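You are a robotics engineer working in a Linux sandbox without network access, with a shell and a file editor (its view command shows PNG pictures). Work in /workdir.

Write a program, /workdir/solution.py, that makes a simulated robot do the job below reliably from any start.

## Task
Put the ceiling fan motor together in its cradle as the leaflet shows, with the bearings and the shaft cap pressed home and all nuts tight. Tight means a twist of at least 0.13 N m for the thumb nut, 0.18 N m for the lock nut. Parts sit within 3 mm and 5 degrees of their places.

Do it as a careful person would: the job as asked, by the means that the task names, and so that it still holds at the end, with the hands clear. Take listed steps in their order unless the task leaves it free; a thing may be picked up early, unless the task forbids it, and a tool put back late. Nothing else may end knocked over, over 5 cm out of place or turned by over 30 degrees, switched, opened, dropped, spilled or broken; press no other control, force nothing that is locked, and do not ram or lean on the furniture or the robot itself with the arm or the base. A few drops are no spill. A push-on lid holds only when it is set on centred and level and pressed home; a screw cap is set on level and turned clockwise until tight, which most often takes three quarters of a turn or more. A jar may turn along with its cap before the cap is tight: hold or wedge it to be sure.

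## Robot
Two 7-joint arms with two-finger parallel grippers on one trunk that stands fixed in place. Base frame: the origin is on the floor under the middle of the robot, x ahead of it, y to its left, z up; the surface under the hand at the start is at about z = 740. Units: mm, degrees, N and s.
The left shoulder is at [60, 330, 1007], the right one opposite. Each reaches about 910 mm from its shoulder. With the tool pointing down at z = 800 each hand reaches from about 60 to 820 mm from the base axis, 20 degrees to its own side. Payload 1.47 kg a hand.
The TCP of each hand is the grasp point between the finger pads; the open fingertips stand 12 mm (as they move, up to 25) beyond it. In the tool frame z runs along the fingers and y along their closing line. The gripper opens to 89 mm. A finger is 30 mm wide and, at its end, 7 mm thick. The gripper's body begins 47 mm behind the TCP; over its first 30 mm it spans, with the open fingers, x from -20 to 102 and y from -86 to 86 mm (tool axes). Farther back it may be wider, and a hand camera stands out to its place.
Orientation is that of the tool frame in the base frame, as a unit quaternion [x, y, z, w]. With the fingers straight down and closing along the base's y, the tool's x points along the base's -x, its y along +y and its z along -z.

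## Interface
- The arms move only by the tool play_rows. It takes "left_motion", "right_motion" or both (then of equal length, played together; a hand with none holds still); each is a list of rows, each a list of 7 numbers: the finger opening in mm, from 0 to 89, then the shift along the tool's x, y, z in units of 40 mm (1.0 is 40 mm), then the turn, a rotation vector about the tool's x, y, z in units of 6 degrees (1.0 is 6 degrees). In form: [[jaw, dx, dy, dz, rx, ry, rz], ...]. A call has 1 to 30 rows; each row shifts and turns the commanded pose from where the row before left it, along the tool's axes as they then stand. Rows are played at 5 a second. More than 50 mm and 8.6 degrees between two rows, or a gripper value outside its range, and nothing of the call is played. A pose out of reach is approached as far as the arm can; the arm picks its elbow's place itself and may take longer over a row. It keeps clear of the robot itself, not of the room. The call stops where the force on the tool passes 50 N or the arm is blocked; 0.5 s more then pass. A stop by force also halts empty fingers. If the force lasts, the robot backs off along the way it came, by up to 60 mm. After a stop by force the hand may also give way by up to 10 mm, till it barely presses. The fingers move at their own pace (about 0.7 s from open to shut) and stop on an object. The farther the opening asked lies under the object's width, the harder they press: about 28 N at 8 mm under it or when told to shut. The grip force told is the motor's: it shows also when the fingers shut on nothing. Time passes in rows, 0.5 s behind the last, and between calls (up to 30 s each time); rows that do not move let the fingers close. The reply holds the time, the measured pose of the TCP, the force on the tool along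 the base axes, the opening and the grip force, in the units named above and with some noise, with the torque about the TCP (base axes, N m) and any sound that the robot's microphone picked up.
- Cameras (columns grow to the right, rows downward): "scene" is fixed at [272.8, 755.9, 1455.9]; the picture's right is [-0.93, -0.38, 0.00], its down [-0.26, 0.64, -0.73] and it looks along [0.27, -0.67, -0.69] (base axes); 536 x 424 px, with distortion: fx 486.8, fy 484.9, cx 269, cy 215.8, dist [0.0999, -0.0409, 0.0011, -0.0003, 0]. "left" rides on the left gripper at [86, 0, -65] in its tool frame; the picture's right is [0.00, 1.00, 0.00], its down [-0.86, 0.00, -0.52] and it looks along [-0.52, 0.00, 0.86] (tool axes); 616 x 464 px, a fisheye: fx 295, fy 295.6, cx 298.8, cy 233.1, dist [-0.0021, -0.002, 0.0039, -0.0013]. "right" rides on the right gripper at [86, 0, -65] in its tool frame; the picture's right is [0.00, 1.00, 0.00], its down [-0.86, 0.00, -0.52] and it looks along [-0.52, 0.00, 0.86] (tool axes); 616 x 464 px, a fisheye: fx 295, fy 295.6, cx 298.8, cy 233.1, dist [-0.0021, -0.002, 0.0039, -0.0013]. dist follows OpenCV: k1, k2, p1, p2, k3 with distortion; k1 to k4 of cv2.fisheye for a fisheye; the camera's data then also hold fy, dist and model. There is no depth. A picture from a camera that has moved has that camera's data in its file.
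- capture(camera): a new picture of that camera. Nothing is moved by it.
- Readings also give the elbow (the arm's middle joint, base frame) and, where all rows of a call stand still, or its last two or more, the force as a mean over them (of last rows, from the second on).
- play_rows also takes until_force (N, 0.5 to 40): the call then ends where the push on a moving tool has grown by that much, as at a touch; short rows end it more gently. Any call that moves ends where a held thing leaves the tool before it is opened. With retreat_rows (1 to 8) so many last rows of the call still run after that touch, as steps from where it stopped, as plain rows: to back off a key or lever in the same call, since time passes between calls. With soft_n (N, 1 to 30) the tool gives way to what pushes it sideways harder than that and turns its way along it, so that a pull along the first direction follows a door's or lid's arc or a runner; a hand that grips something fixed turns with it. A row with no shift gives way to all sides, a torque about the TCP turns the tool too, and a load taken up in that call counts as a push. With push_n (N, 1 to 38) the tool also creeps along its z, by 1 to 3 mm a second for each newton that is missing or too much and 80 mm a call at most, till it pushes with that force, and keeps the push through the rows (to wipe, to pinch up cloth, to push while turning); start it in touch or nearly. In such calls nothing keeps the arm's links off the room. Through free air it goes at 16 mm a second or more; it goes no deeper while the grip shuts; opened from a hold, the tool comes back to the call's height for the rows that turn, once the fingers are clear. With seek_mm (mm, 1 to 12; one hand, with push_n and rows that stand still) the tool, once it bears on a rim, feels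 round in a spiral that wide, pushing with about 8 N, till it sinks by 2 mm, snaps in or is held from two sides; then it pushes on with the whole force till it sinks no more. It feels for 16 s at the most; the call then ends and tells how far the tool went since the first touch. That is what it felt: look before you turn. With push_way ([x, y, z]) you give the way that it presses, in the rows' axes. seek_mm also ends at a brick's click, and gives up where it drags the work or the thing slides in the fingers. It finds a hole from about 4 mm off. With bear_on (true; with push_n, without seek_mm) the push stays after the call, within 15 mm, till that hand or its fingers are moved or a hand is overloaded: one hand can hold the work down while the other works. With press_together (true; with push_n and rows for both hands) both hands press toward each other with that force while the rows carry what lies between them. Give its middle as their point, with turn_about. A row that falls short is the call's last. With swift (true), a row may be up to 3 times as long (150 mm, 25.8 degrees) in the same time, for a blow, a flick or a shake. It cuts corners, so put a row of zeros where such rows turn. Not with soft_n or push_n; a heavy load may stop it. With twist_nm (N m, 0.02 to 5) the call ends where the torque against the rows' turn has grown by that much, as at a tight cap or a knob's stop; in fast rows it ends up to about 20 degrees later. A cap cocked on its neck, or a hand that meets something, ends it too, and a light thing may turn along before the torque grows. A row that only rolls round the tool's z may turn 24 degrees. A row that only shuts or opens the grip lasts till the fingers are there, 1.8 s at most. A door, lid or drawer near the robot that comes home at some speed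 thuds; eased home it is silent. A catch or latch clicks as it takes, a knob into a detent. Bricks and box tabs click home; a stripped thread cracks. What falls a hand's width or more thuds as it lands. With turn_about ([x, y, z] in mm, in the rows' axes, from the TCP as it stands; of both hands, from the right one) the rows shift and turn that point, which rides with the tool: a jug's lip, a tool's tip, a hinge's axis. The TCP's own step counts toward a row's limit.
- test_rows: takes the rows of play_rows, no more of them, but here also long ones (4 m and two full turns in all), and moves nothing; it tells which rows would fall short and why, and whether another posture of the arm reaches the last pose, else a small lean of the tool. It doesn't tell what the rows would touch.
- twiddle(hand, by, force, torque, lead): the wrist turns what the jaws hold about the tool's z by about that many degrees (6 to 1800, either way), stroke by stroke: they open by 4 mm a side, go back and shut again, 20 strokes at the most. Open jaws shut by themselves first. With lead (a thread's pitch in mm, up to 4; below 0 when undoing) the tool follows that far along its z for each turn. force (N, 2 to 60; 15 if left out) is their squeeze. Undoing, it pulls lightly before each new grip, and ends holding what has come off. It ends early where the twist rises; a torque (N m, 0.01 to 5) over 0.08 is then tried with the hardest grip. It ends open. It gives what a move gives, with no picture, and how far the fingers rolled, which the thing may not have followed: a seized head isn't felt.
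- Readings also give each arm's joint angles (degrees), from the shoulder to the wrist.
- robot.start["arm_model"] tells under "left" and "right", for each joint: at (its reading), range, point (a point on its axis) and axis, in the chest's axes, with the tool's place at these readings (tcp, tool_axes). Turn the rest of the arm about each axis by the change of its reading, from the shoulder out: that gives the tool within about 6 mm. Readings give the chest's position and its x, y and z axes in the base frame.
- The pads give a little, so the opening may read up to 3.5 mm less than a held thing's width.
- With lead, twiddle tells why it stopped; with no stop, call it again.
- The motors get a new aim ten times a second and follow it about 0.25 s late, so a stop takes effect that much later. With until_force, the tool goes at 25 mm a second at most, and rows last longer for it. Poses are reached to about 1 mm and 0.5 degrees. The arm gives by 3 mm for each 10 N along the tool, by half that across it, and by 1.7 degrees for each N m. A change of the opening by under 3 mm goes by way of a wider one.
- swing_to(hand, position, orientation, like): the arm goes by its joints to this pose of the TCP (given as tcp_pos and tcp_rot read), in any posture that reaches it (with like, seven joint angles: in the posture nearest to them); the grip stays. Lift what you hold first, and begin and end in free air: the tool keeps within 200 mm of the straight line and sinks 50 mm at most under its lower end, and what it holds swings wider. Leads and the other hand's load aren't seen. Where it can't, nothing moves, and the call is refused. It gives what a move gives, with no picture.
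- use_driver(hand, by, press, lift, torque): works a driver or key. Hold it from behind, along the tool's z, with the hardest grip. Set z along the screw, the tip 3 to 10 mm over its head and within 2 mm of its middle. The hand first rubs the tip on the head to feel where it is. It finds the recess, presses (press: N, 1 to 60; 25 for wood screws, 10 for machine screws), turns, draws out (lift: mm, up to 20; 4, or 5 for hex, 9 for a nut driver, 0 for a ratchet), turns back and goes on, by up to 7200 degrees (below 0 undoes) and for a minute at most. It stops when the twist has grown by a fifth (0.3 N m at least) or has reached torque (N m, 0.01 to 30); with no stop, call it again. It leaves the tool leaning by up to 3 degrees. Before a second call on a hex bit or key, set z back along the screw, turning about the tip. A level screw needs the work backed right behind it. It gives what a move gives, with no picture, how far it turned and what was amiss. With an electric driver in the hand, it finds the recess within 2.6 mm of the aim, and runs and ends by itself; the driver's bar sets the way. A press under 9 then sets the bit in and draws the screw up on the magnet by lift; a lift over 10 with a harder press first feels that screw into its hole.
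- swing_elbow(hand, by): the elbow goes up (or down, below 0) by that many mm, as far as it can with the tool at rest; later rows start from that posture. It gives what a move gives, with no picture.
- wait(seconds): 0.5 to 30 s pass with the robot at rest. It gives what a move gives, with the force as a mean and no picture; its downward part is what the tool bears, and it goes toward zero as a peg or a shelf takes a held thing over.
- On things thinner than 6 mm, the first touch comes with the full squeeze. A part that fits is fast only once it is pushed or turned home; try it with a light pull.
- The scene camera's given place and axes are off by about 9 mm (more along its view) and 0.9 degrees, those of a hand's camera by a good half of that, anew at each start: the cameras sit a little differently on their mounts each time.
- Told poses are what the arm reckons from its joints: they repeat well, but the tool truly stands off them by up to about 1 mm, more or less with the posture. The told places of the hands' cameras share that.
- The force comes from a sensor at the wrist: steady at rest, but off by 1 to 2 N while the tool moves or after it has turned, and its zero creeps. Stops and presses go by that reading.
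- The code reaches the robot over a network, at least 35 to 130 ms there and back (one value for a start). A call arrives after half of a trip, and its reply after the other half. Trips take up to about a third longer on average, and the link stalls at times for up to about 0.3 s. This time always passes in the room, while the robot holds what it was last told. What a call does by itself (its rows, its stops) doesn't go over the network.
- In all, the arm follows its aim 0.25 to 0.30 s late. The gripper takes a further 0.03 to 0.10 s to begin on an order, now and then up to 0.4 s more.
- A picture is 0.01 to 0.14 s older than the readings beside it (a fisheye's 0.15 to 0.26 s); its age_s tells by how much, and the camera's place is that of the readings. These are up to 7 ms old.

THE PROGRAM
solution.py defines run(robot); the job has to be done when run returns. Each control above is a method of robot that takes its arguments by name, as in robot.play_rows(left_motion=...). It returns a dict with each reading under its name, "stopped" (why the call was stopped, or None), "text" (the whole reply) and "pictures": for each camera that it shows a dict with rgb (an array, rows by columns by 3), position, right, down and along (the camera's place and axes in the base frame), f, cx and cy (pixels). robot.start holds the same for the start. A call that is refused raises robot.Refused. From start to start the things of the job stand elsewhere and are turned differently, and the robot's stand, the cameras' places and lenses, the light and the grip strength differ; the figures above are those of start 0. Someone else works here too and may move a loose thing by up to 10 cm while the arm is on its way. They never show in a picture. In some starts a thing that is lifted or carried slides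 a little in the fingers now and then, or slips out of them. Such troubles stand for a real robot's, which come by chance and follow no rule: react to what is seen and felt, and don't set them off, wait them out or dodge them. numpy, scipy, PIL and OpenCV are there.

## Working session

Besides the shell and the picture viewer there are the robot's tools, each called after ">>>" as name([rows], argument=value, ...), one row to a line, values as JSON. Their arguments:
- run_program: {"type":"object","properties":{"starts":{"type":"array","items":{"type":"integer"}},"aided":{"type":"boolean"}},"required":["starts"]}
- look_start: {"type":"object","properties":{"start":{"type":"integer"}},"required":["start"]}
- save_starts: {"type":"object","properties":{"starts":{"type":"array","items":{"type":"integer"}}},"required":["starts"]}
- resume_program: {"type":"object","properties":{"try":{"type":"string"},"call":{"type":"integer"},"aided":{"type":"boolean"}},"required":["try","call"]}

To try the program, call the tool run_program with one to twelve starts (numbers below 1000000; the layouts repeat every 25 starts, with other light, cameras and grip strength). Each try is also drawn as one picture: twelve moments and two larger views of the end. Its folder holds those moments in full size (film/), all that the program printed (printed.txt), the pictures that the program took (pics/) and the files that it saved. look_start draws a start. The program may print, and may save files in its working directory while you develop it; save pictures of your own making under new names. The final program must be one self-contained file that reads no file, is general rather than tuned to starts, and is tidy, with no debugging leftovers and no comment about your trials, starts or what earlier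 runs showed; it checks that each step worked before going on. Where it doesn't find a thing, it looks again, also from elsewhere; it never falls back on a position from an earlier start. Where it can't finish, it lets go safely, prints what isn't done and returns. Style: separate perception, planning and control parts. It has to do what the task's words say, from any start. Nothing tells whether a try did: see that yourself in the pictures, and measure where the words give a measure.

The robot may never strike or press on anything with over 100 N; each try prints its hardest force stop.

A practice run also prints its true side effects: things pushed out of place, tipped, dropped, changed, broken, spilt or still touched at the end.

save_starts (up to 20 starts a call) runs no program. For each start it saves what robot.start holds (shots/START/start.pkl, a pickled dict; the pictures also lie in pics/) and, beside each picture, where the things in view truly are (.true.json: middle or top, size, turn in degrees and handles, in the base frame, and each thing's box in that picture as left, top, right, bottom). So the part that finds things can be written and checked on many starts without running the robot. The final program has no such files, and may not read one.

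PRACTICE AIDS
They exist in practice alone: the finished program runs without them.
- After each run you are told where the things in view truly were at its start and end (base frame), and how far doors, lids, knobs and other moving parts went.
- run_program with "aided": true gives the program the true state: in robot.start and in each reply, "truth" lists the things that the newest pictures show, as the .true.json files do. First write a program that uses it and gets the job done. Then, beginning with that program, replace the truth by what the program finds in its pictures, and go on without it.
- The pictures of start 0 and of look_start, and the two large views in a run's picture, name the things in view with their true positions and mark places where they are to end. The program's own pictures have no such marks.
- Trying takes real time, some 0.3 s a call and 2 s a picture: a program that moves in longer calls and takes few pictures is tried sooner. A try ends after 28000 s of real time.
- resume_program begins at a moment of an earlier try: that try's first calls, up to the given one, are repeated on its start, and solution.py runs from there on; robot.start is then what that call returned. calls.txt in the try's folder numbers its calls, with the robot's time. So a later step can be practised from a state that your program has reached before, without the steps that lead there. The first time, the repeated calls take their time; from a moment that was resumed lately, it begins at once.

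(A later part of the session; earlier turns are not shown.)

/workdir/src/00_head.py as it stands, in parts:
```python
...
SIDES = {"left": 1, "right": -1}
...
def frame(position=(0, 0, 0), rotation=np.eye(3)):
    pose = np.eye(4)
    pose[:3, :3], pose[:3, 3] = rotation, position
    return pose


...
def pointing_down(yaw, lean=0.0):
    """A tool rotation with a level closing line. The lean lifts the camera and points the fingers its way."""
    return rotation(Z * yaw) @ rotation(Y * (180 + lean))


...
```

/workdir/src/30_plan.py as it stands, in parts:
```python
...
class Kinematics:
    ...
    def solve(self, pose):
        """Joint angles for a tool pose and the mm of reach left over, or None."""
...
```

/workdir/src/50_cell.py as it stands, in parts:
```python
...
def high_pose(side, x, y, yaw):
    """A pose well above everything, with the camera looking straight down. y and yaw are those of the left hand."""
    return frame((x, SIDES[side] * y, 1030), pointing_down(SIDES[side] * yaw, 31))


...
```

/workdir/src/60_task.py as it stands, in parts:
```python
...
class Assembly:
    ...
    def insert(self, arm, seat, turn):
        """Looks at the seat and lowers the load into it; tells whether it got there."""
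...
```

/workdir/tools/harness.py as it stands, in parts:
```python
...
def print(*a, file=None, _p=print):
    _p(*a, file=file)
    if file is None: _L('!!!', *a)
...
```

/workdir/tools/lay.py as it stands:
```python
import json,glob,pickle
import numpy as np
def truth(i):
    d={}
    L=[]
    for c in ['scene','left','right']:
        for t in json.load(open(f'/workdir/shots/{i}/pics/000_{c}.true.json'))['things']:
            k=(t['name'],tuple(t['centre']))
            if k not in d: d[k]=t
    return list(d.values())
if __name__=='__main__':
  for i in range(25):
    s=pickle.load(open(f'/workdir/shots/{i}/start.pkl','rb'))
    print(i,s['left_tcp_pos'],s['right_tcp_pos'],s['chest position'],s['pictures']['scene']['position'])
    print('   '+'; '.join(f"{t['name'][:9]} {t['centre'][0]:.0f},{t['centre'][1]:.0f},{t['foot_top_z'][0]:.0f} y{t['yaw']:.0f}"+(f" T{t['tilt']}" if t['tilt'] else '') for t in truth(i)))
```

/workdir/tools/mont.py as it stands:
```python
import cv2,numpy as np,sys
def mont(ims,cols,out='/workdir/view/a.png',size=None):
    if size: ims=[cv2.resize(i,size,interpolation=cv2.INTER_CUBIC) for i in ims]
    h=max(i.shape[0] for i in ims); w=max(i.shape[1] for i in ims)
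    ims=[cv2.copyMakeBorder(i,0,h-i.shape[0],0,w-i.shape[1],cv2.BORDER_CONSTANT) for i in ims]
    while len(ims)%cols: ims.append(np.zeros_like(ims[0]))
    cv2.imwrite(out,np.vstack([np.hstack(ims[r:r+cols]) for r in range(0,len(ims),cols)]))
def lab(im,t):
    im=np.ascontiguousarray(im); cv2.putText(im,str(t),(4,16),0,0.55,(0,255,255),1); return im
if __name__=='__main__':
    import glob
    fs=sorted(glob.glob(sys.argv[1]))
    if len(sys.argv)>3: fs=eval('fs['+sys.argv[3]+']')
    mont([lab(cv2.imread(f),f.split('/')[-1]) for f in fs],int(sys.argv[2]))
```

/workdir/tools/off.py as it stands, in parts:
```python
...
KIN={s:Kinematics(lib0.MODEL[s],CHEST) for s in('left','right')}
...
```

>>> run_program(starts=[1,13,2,6,9], aided=true)

```text
start 1: the program ran to its end; ended at 1968 s after 1254 calls; force stops 0; side effects: none; picture: runs/025_start1/film.png
truly, at the start (base frame, mm): rotor ring middle [760.0, 362.0, 748.0], turned -14.0 degrees; wound fan stator middle [713.0, 148.0, 825.0], turned -93.0 degrees; top cover middle [467.0, 219.0, 760.0], turned -6.0 degrees; capacitor carrier middle [592.0, -156.0, 748.0], turned -83.0 degrees; round capacitor middle [599.0, 142.0, 762.0], turned 171.0 degrees; terminal block middle [458.0, -125.0, 752.0], turned -113.0 degrees; canopy middle [643.0, -310.0, 774.0], turned -126.0 degrees; thumb nut middle [470.0, -338.0, 752.0], turned -42.0 degrees; thumb nut middle [470.0, -69.0, 752.0], turned 42.0 degrees; thumb nut middle [408.0, 87.0, 752.0], turned 105.0 degrees; red bearing middle [590.0, 201.0, 745.0], turned -108.0 degrees; blue bearing middle [698.0, -124.0, 745.0], turned 177.0 degrees; lock nut middle [491.0, -257.0, 747.0], turned 2.0 degrees; shaft cap middle [710.0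, -171.0, 747.0], turned 162.0 degrees; bottom cover middle [591.0, 20.0, 771.0], turned -90.0 degrees; wooden stator ring middle [713.0, 148.0, 750.0], turned -93.0 degrees
truly, at the end (base frame, mm): wound fan stator middle [583.0, 19.0, 829.0], turned -108.0 degrees; top cover middle [579.0, 28.0, 798.0], turned 29.0 degrees; capacitor carrier middle [582.0, 19.0, 831.0], turned -87.0 degrees; round capacitor middle [584.0, -10.0, 848.0], turned 143.0 degrees; terminal block middle [582.0, 48.0, 838.0], turned -87.0 degrees; canopy middle [583.0, 20.0, 860.0], turned -94.0 degrees; thumb nut middle [547.0, 85.0, 795.0], turned -29.0 degrees; thumb nut middle [657.0, 18.0, 795.0], turned -1.0 degrees; thumb nut middle [544.0, -44.0, 795.0], turned 76.0 degrees; lock nut middle [583.0, 19.0, 846.0], turned -16.0 degrees; shaft cap middle [583.0, 19.0, 902.0], turned -179.0 degrees; black knob nut middle [502.0, -570.0, 858.0], turned -90.0 degrees; bearing bridge middle [502.0, -610.0, 837.0], turned -90.0 degrees; black knob nut middle [502.0, -650.0, 858.0], turned -90.0 degrees; new armature middle [502.0, -610.0, 807.0], turned -90.0 degrees; nylon spacer middle [507.0, 455.0, 746.0], turned -90.0 degrees
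top cover: the left arm fell short by 31 mm: out of reach
thumb nut: the left arm fell short by 176 mm: out of reach
lock nut: the carrier does not turn into place
lock nut: the carrier does not turn into place
terminal block: the left arm fell short by 42 mm: out of reach

start 13: the program ran to its end; ended at 367 s after 256 calls; force stops 0; side effects: fan cover is still touched; picture: runs/025_start13/film.png
truly, at the start (base frame, mm): rotor ring middle [728.0, 416.0, 748.0], turned -120.0 degrees; wound fan stator middle [726.0, 166.0, 825.0], turned -97.0 degrees; top cover middle [391.0, 281.0, 760.0], turned 56.0 degrees; capacitor carrier middle [544.0, -100.0, 748.0], turned 60.0 degrees; round capacitor middle [702.0, 4.0, 762.0], turned -85.0 degrees; terminal block middle [703.0, -83.0, 752.0], turned -64.0 degrees; canopy middle [579.0, -274.0, 774.0], turned -71.0 degrees; thumb nut middle [442.0, 111.0, 752.0], turned -158.0 degrees; thumb nut middle [394.0, -85.0, 752.0], turned -107.0 degrees; thumb nut middle [700.0, -227.0, 752.0], turned 48.0 degrees; red bearing middle [647.0, 280.0, 745.0], turned 73.0 degrees; blue bearing middle [542.0, 190.0, 745.0], turned 114.0 degrees; lock nut middle [376.0, -280.0, 747.0], turned -25.0 degrees; shaft cap middle [452.0, -241.0, 747.0], turned 44.0 degrees; bottom cover middle [591.0, 70.0, 771.0], turned -90.0 degrees; wooden stator ring middle [726.0, 166.0, 750.0], turned -97.0 degrees
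truly, at the end (base frame, mm): rotor ring middle [583.0, 71.0, 778.0], turned -149.0 degrees; wound fan stator middle [583.0, 70.0, 829.0], turned -109.0 degrees; top cover middle [390.0, 281.0, 779.0], turned 56.0 degrees; capacitor carrier middle [544.0, -100.0, 748.0], turned 60.0 degrees; round capacitor middle [702.0, 4.0, 762.0], turned -85.0 degrees; terminal block middle [703.0, -83.0, 752.0], turned -64.0 degrees; canopy middle [579.0, -274.0, 774.0], turned -71.0 degrees; thumb nut middle [442.0, 111.0, 752.0], turned -158.0 degrees; thumb nut middle [394.0, -85.0, 752.0], turned -107.0 degrees; thumb nut middle [700.0, -227.0, 752.0], turned 48.0 degrees; blue bearing middle [583.0, 70.0, 799.0], turned 102.0 degrees; lock nut middle [376.0, -280.0, 747.0], turned -25.0 degrees; shaft cap middle [452.0, -241.0, 747.0], turned 44.0 degrees; black knob nut middle [502.0, -520.0, 858.0], turned -90.0 degrees; nylon spacer middle [507.0, 505.0, 746.0], turned -90.0 degrees; bearing bridge middle [502.0, -560.0, 837.0], turned -90.0 degrees
top cover: the left hand has no clear way
Stopped, as the left hand has no clear way. Not done: top cover, thumb nut, thumb nut, thumb nut, carrier, lock nut, terminal block, capacitor, canopy, shaft cap.
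The hands could not be taken away, as the left hand has no clear way.

start 2: the program ran to its end; ended at 1651 s after 948 calls; force stops 0; side effects: none; picture: runs/025_start2/film.png
truly, at the start (base frame, mm): rotor ring middle [761.0, 324.0, 748.0], turned -165.0 degrees; wound fan stator middle [712.0, 114.0, 825.0], turned -97.0 degrees; top cover middle [481.0, 256.0, 760.0], turned 72.0 degrees; capacitor carrier middle [662.0, -292.0, 748.0], turned -176.0 degrees; round capacitor middle [481.0, 79.0, 762.0], turned -11.0 degrees; terminal block middle [518.0, -295.0, 752.0], turned -94.0 degrees; canopy middle [454.0, -473.0, 774.0], turned 165.0 degrees; thumb nut middle [631.0, -141.0, 752.0], turned 4.0 degrees; thumb nut middle [821.0, -351.0, 752.0], turned -151.0 degrees; thumb nut middle [533.0, -129.0, 752.0], turned -6.0 degrees; red bearing middle [655.0, 211.0, 745.0], turned -128.0 degrees; blue bearing middle [460.0, -250.0, 745.0], turned 22.0 degrees; lock nut middle [302.0, -207.0, 747.0], turned 151.0 degrees; shaft cap middle [759.0, -64.0, 747.0], turned -96.0 degrees; bottom cover middle [591.0, -30.0, 771.0], turned -90.0 degrees; wooden stator ring middle [712.0, 114.0, 750.0], turned -97.0 degrees
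truly, at the end (base frame, mm): wound fan stator middle [582.0, -31.0, 829.0], turned -113.0 degrees; top cover middle [577.0, -22.0, 798.0], turned 28.0 degrees; capacitor carrier middle [581.0, -31.0, 831.0], turned -89.0 degrees; round capacitor middle [582.0, -60.0, 848.0], turned -25.0 degrees; terminal block middle [581.0, -2.0, 838.0], turned -88.0 degrees; canopy middle [582.0, -30.0, 860.0], turned -150.0 degrees; thumb nut middle [656.0, -34.0, 795.0], turned -12.0 degrees; thumb nut middle [542.0, -93.0, 795.0], turned -149.0 degrees; thumb nut middle [548.0, 35.0, 795.0], turned -13.0 degrees; lock nut middle [582.0, -31.0, 846.0], turned 144.0 degrees; shaft cap middle [582.0, -31.0, 902.0], turned -82.0 degrees; black knob nut middle [502.0, -620.0, 858.0], turned -90.0 degrees; bearing bridge middle [502.0, -660.0, 837.0], turned -90.0 degrees; nylon spacer middle [507.0, 405.0, 746.0], turned -90.0 degrees; black knob nut middle [502.0, -700.0, 858.0], turned -90.0 degrees; clamp disc middle [537.0, 495.0, 747.0], turned -90.0 degrees
thumb nut: the right arm fell short by 52 mm: out of reach

start 6: the program ran to its end; ended at 1758 s after 969 calls; force stops 0; side effects: none; picture: runs/025_start6/film.png
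truly, at the start (base frame, mm): rotor ring middle [818.0, 399.0, 748.0], turned 102.0 degrees; wound fan stator middle [654.0, 336.0, 815.0], turned -176.0 degrees; top cover middle [468.0, 271.0, 760.0], turned 36.0 degrees; capacitor carrier middle [570.0, -85.0, 748.0], turned -87.0 degrees; round capacitor middle [372.0, -97.0, 762.0], turned 178.0 degrees; terminal block middle [713.0, 27.0, 752.0], turned 55.0 degrees; canopy middle [611.0, -236.0, 774.0], turned -94.0 degrees; thumb nut middle [489.0, -270.0, 752.0], turned -129.0 degrees; thumb nut middle [712.0, -331.0, 752.0], turned -23.0 degrees; thumb nut middle [305.0, -195.0, 752.0], turned -131.0 degrees; red bearing middle [472.0, 134.0, 745.0], turned 86.0 degrees; blue bearing middle [461.0, 61.0, 745.0], turned 36.0 degrees; lock nut middle [408.0, -144.0, 747.0], turned -176.0 degrees; shaft cap middle [404.0, 15.0, 747.0], turned -178.0 degrees; black knob nut middle [502.0, -520.0, 858.0], turned -90.0 degrees; scrap tray middle [667.0, -415.0, 755.0], turned -90.0 degrees
truly, at the end (base frame, mm): top cover middle [578.0, 79.0, 798.0], turned 31.0 degrees; capacitor carrier middle [583.0, 70.0, 831.0], turned -92.0 degrees; canopy middle [583.0, 71.0, 860.0], turned -64.0 degrees; thumb nut middle [545.0, 134.0, 795.0], turned -131.0 degrees; thumb nut middle [546.0, 6.0, 795.0], turned -37.0 degrees; thumb nut middle [657.0, 71.0, 795.0], turned -106.0 degrees; shaft cap middle [583.0, 71.0, 902.0], turned -132.0 degrees; black knob nut middle [502.0, -520.0, 858.0], turned -90.0 degrees; bearing bridge middle [502.0, -560.0, 837.0], turned -90.0 degrees; black knob nut middle [502.0, -600.0, 858.0], turned -90.0 degrees; new armature middle [502.0, -560.0, 807.0], turned -90.0 degrees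; mixer motor frame middle [502.0, -560.0, 802.0], turned -90.0 degrees; nylon spacer middle [507.0, 505.0, 746.0], turned -90.0 degrees; ring nut middle [577.0, 500.0, 747.0], turned -90.0 degrees; clamp disc middle [537.0, 595.0, 747.0], turned -90.0 degrees; scrap tray middle [667.0, -415.0, 755.0], turned -90.0 degrees
thumb nut: the left arm fell short by 85 mm: out of reach
thumb nut: it does not get tight
carrier: the left arm fell short by 37 mm: out of reach

start 9: the program ran to its end; ended at 1679 s after 999 calls; force stops 0; side effects: none; picture: runs/025_start9/film.png
truly, at the start (base frame, mm): rotor ring middle [802.0, 339.0, 748.0], turned 166.0 degrees; wound fan stator middle [721.0, 173.0, 825.0], turned -84.0 degrees; top cover middle [405.0, 184.0, 760.0], turned -87.0 degrees; capacitor carrier middle [670.0, -154.0, 748.0], turned -148.0 degrees; round capacitor middle [690.0, -284.0, 762.0], turned -91.0 degrees; terminal block middle [392.0, -82.0, 752.0], turned 89.0 degrees; canopy middle [567.0, -312.0, 774.0], turned -87.0 degrees; thumb nut middle [457.0, -146.0, 752.0], turned -156.0 degrees; thumb nut middle [486.0, -381.0, 752.0], turned 103.0 degrees; thumb nut middle [740.0, -256.0, 752.0], turned -92.0 degrees; red bearing middle [741.0, -12.0, 745.0], turned -173.0 degrees; blue bearing middle [480.0, -86.0, 745.0], turned -74.0 degrees; lock nut middle [385.0, -125.0, 747.0], turned 107.0 degrees; shaft cap middle [780.0, -338.0, 747.0], turned -140.0 degrees; bottom cover middle [591.0, 20.0, 771.0], turned -90.0 degrees; wooden stator ring middle [721.0, 173.0, 750.0], turned -84.0 degrees
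truly, at the end (base frame, mm): wound fan stator middle [583.0, 20.0, 829.0], turned -103.0 degrees; top cover middle [592.0, 20.0, 798.0], turned -90.0 degrees; capacitor carrier middle [583.0, 20.0, 831.0], turned -93.0 degrees; round capacitor middle [581.0, -9.0, 848.0], turned -63.0 degrees; terminal block middle [585.0, 49.0, 838.0], turned 88.0 degrees; canopy middle [583.0, 20.0, 860.0], turned -57.0 degrees; thumb nut middle [656.0, 20.0, 795.0], turned -164.0 degrees; thumb nut middle [546.0, 85.0, 795.0], turned 116.0 degrees; thumb nut middle [545.0, -43.0, 795.0], turned -78.0 degrees; lock nut middle [583.0, 20.0, 846.0], turned 58.0 degrees; shaft cap middle [583.0, 20.0, 902.0], turned -112.0 degrees; black knob nut middle [502.0, -570.0, 858.0], turned -90.0 degrees; bearing bridge middle [502.0, -610.0, 837.0], turned -90.0 degrees; black knob nut middle [502.0, -650.0, 858.0], turned -90.0 degrees; new armature middle [502.0, -610.0, 807.0], turned -90.0 degrees; nylon spacer middle [507.0, 455.0, 746.0], turned -90.0 degrees
red bearing: the part slipped out of the fingers
thumb nut: the left arm fell short by 40 mm: out of reach
```

View /workdir/runs/025_start2/film.png

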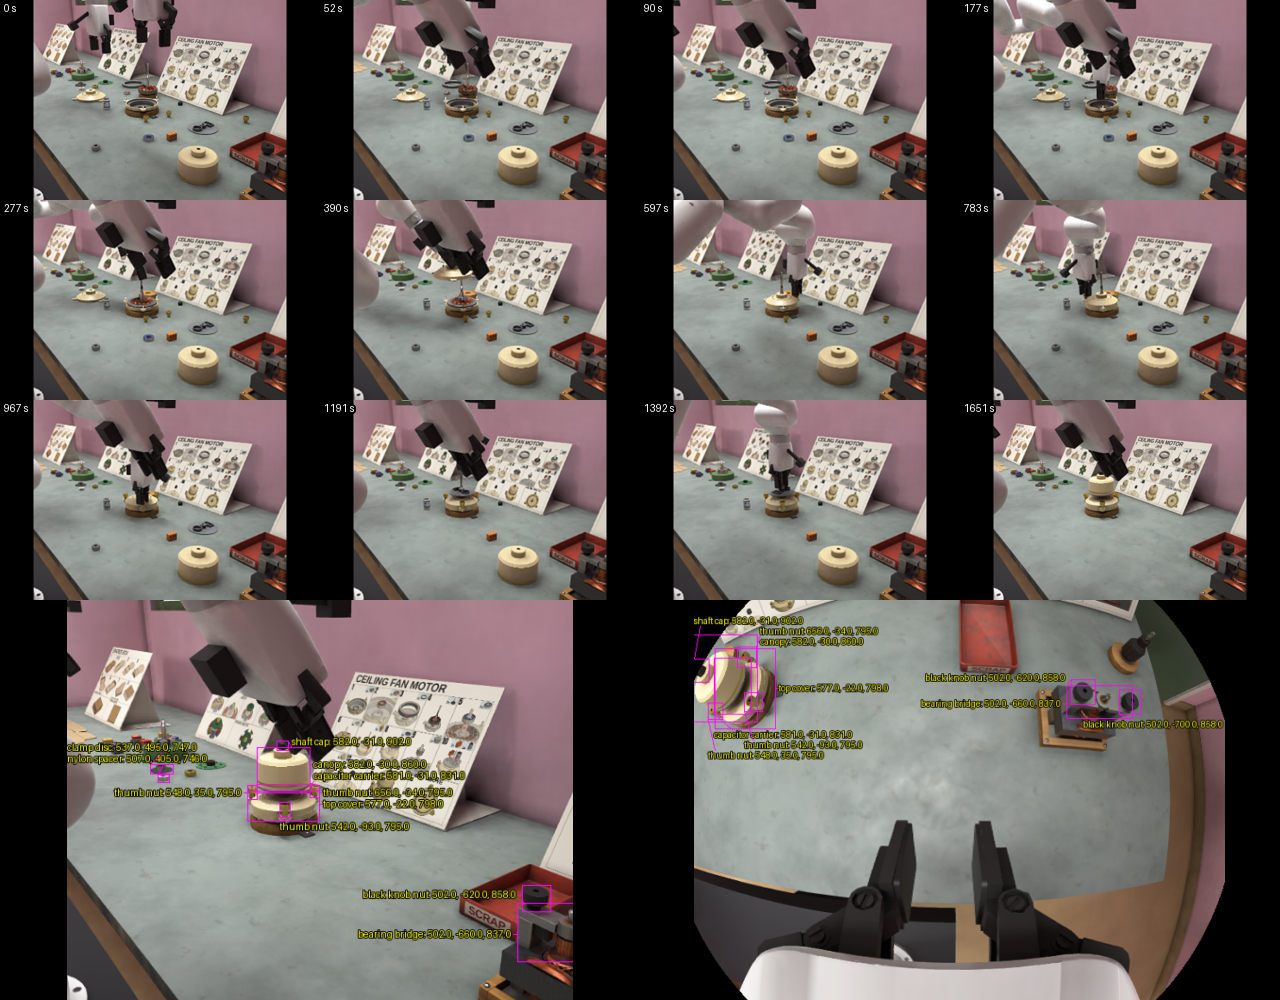

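```bash
cd /workdir; cat runs/025_start2/printed.txt | head; ls runs/025_start2; for s in 1 13 2 6 9; do echo "--- $s"; grep -B3 "!!!" runs/025_start$s/log.txt | cut -c1-330; done
```

```text
thumb nut: the right arm fell short by 52 mm: out of reach
calls.txt
film
film.png
log.txt
looks.pkl
pics
printed.txt
solution.py
state0.pkl
state1.pkl
state10.pkl
state11.pkl
state12.pkl
state13.pkl
state2.pkl
state3.pkl
state4.pkl
state5.pkl
state6.pkl
state7.pkl
state8.pkl
state9.pkl
--- 1
 249  357.2   . l follow 4  457.6 212.5 814.6 y170.8 l38 o44.1 F [ 0.  -0.1 -2.5] 
 250  361.4   . l follow 17  574.9 18.6 974.1 y-164.9 l38 o44.1 F [ 0.  -0.1 -2.7] 
 251  363.4   . l follow 8  545.5 -81.1 973.5 y-165.2 l38 o44.1 F [ 0.3  0.1 -2.6] left hand out of reach, approached as far as the arm can: row 6 (row 6: joint 1 at its end (1 is at the shoulder); short by 12.0 mm and 0.0 degrees)
 251  363.4 !!! top cover: the left arm fell short by 31 mm: out of reach
--
 532  866.0 grip_seen thumb nut [532] was (469.5 -65.1 740.2 y-0.0 t0.0) now (469.6 -65.1 740.1 y0.0 t0.5) s0.64 TRUE(470.0 -67.0 740..765 y43 t2)
 533  867.5   . l follow 4  469.4 -67.0 797.8 y165.1 l1 o19.9 F [ 0.1  0.2 -0.6] 
 534  868.9   . l follow 16  524.4 -90.0 809.1 y167.9 l0 o19.9 F [-0.3  0.5 -0.4] left hand out of reach, approached as far as the arm can: row 4 (row 4: joint 1 at its end (1 is at the shoulder); short by 13.0 mm and 1.0 degrees)
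 534  868.9 !!! thumb nut: the left arm fell short by 176 mm: out of reach
--
 841 1347.9   . l settle 2  582.0 21.3 868.5 y-60.7 l0 o31.2 F [ 0.7 -0.7 -1.4] 
 842 1348.9   . l settle 2  581.1 21.0 868.4 y-60.7 l0 o31.2 F [ 0.5 -0.6 -1.4] 
 843 1350.6   . l roll 7 {'twist_nm': 0.08} 582.0 22.1 868.3 y-89.4 l0 o22.8 F [-0.3  0.4  0.8] stopped in row 4 (left hand): the torque grew by the amount asked
 843 1350.6 !!! lock nut: the carrier does not turn into place
--
 919 1464.8   . r settle 2  585.8 19.3 867.3 y4.0 l0 o31.5 F [ 1.1 -1.  -3.2] 
 920 1465.7   . r settle 2  586.5 19.9 867.6 y4.0 l0 o31.9 F [ 0.9 -1.2 -3.1] 
 921 1467.3   . r roll 4 {'twist_nm': 0.08} 586.4 18.8 867.9 y-54.3 l1 o23.6 F [-2.6 -1.7  4.7] 
 921 1467.3 !!! lock nut: the carrier does not turn into place
--
1071 1714.2 # pick terminal block left lean 0
1072 1715.5   . l open 2  582.2 20.0 943.4 y83.8 l1 o45.6 F [ 0.2 -0.1  0. ] 
1073 1717.5   . l follow 8  477.8 -102.4 884.3 y68.9 l0 o45.6 F [ 0.3 -0.2 -0.4] left hand out of reach, approached as far as the arm can: row 6 (row 6: joint 1 at its end (1 is at the shoulder); short by 10.0 mm and 1.0 degrees)
1073 1717.5 !!! terminal block: the left arm fell short by 42 mm: out of reach
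--- 13
 253  364.3   . l open 2  392.5 274.7 795.4 y-168.7 l38 o42.4 F [ 0.  -0.1  0. ] 
 255  365.6 grip_seen top cover [255] was (399.7 275.5 740.1 y26.2 t0.0) now (399.8 275.5 739.9 y26.2 t0.7) s0.51 TRUE(398.9 275.7 740..780 y146 t0)
 256  367.1   . l follow 4  392.1 274.6 814.5 y-168.7 l38 o42.4 F [ 0.3  0.2 -2.4] 
 256  367.1 !!! top cover: the left hand has no clear way
 256  367.1 # withdraw 
 256  367.1 # put_back 
 256  367.1 !!! Stopped, as the left hand has no clear way. Not done: top cover, thumb nut, thumb nut, thumb nut, carrier, lock nut, terminal block, capacitor, canopy, shaft cap.
 256  367.1 # withdraw 
 256  367.1 # put_back 
 256  367.1 !!! The hands could not be taken away, as the left hand has no clear way.
--- 2
 278  439.2 # pick thumb nut right lean 0
 279  440.4   . r open 2  329.0 -449.6 1031.3 y-179.9 l31 o35.3 F [0.2 0.1 0.2] 
 280  444.2   . r follow 16  606.3 -163.4 893.6 y-166.2 l3 o35.3 F [-0.3  0.4  0.3] right hand out of reach, approached as far as the arm can: row 14 (row 14: joint 6 at its end (1 is at the shoulder); short by 18.0 mm and 1.0 degrees)
 280  444.2 !!! thumb nut: the right arm fell short by 52 mm: out of reach
--- 6
 281  447.2   . l open 2  579.0 73.7 864.0 y135.0 l38 o35.3 F [-0.2  0.3 -0.3] 
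 282  448.9   . l follow 4  579.3 73.9 946.4 y135.0 l38 o35.3 F [-0.1  0.1 -0.4] 
 283  451.7   . l follow 13  351.4 -150.0 911.6 y122.5 l6 o35.3 F [-0.1 -0.3 -0.4] left hand out of reach, approached as far as the arm can: row 10 (row 10: joint 1 at its end (1 is at the shoulder); short by 18.0 mm and 2.0 degrees)
 283  451.7 !!! thumb nut: the left arm fell short by 85 mm: out of reach
--
 573 1052.5   . l twiddle  {'by': 50, 'torque': 0.18, 'lead': 0.8} 545.1 6.2 825.8 y76.4 l0 o30.8 F [-0.1  0.1  0.1] fingers rolled: 50.0 / strokes: 1
 574 1053.9   . l roll 4  545.2 6.1 825.9 y126.6 l0 o26.8 F [-0.5  0.2  0. ] 
 575 1060.2   . l twiddle  {'by': 50, 'torque': 0.18, 'lead': 0.8} 544.8 6.1 826.5 y76.2 l0 o29.2 F [-0.2  0.   0.1] fingers rolled: 50.0 / strokes: 1
 575 1060.2 !!! thumb nut: it does not get tight
--
 615 1156.4   . l open 2  546.3 4.7 847.7 y106.5 l0 o37.3 F [ 0.   0.  -0.1] 
 616 1157.7   . l follow 3  545.7 4.1 885.3 y106.5 l0 o37.3 F [ 0.   0.1 -0.1] 
 617 1159.8   . l follow 5  565.8 -61.7 878.9 y96.6 l0 o37.3 F [-0.3  0.   0. ] left hand out of reach, approached as far as the arm can: row 3 (row 3: joint 1 at its end (1 is at the shoulder); short by 7.0 mm and 1.0 degrees)
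 617 1159.8 !!! carrier: the left arm fell short by 37 mm: out of reach
--- 9
  65  134.3   . l open 2  738.7 -10.5 771.6 y149.9 l28 o31.7 F [-0.1  0.   0.1] 
  67  135.4 grip_seen red bearing [67] was (742.3 -12.7 739.8 y-0.0 t0.0) now (742.4 -12.7 740.1 y-0.0 t0.2) s0.56 TRUE(742.0 -12.0 740..750 y-173 t0)
  68  136.9   . l follow 4  739.1 -10.5 791.1 y149.9 l28 o0.0 F [-0.4 -0.1 -0.2] 
  68  136.9 !!! red bearing: the part slipped out of the fingers
--
 325  503.8   . l open 2  577.5 24.4 864.4 y134.8 l38 o35.3 F [ 0.5  0.1 -0.2] 
 326  505.3   . l follow 4  577.7 24.9 946.1 y134.8 l38 o35.3 F [ 0.4 -0.1 -0.4] 
 327  507.3   . l follow 9  474.4 -124.3 884.3 y122.0 l5 o35.3 F [ 0.5 -0.3 -0.6] left hand out of reach, approached as far as the arm can: row 7 (row 7: joint 1 at its end (1 is at the shoulder); short by 10.0 mm and 1.0 degrees)
 327  507.3 !!! thumb nut: the left arm fell short by 40 mm: out of reach
```

```bash
cd /workdir; python3 - <<'E'
import sys; sys.path.insert(0,'/workdir/tools')
from off import *
for s in SIDES:
    k=KIN[s]; print(s,k.limits.T,k.zero); print(k.axes); print(k.points)
for s,p in (('left',frame((545.5,-81.1,973.5),pointing_down(-165.2,38))),('left',frame((524.4,-90,809.1),pointing_down(167.9))),('left',frame((477.8,-102.4,884.3),pointing_down(68.9))),('right',frame((606.3,-163.4,893.6),pointing_down(-166.2,3))),('left',frame((351.4,-150,911.6),pointing_down(122.5,6))),('left',frame((565.8,-61.7,878.9),pointing_down(96.6))),('left',high_pose('left',330,450,180))):
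    print(s,KIN[s].solve(p))
E
head -5 runs/025_start2/calls.txt | cut -c1-300; grep "=== " runs/025_start2/log.txt
```

```text
left [[-175. -116. -175.   -3. -175.  -95. -175.]
 [ 175.  118.  175.  181.  175.  178.  175.]] [  39.06  -17.65  -15.17  121.89   -4.67   75.31 -154.14]
[[ 0.    0.   -1.  ]
 [ 0.63  0.78  0.  ]
 [ 0.24 -0.19 -0.95]
 [ 0.41  0.91 -0.08]
 [-0.87  0.42  0.25]
 [ 0.43  0.9  -0.  ]
 [ 0.   -0.    1.  ]]
[[  60.   330.  1007. ]
 [  60.   330.  1007. ]
 [  -9.   386.  1286.2]
 [  37.2  366.2 1301.6]
 [ 355.9  219.4 1288.9]
 [ 355.9  219.4 1288.9]
 [ 424.2  186.3 1191.8]]
right [[-175. -116. -175.   -3. -175.  -95. -175.]
 [ 175.  118.  175.  181.  175.  178.  175.]] [  82.42  -24.61  -49.66  120.81  -19.04   76.46 -139.95]
[[ 0.    0.    1.  ]
 [-0.99  0.13  0.  ]
 [-0.05 -0.41  0.91]
 [-0.55  0.77  0.32]
 [ 0.74  0.63 -0.23]
 [-0.64  0.77  0.  ]
 [-0.    0.   -1.  ]]
[[  60.  -330.  1007. ]
 [  60.  -330.  1007. ]
 [  43.9 -451.  1273.4]
 [  87.6 -425.6 1287.5]
 [ 371.8 -219.5 1278.6]
 [ 371.8 -219.5 1278.6]
 [ 429.9 -170.5 1181.6]]
left (array([ 49.76,  21.17,   0.  ,  97.04, -44.3 ,  52.72,  89.46]), np.float64(130.11479092848595))
left (array([42.12, 40.07,  0.  , 86.45,  0.01, 53.48, 30.03]), np.float64(96.49000626322902))
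left (array([ 45.98,  29.52,   0.  ,  90.64,   0.  ,  59.84, -65.11]), np.float64(109.24811508186724))
right (array([ 17.01,  21.08,   0.  , 102.64,  -0.21,  53.28,   3.32]), np.float64(149.61897827984467))
left (array([ 58.78,  16.14,   0.  , 107.45,  -0.17,  50.41,   1.39]), np.float64(167.37449122766924))
left (array([ 37.75,  37.89,   0.  ,  78.07,   0.  ,  64.04, -45.64]), np.float64(73.19634479290528))
left (array([-35.39, -61.79,   0.  , 161.07,  20.97,  56.45, -43.3 ]), np.float64(411.82670054023504))
1 2.8 s swing_to
2 7.5 s swing_to
3 9.1 s play_rows
4 10.2 s wait
5 10.3 s capture
  54   90.3 === STEP 0 red bearing cpu 34 mem 305 09:28:27
 109  186.7 === STEP 1 rotor ring cpu 36 mem 305 09:30:15
 145  234.8 === STEP 2 stator cpu 38 mem 305 09:31:16
 184  284.7 === STEP 3 blue bearing cpu 39 mem 305 09:32:12
 232  356.1 === STEP 4 top cover cpu 41 mem 305 09:33:19
 276  429.4 === STEP 5 thumb nut cpu 42 mem 305 09:34:42
 389  653.5 === STEP 6 thumb nut cpu 51 mem 305 09:41:01
 491  859.3 === STEP 7 thumb nut cpu 56 mem 305 09:46:31
 598 1071.7 === STEP 8 carrier cpu 59 mem 305 09:52:30
 645 1146.3 === STEP 9 lock nut cpu 61 mem 305 09:54:18
 780 1423.7 === STEP 10 terminal block cpu 65 mem 305 10:01:57
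 818 1473.8 === STEP 11 capacitor cpu 67 mem 305 10:03:20
 863 1535.2 === STEP 12 canopy cpu 69 mem 305 10:04:51
 906 1596.3 === STEP 13 shaft cap cpu 71 mem 305 10:06:24
 948 1651.2 === END cpu 72 10:07:44
```

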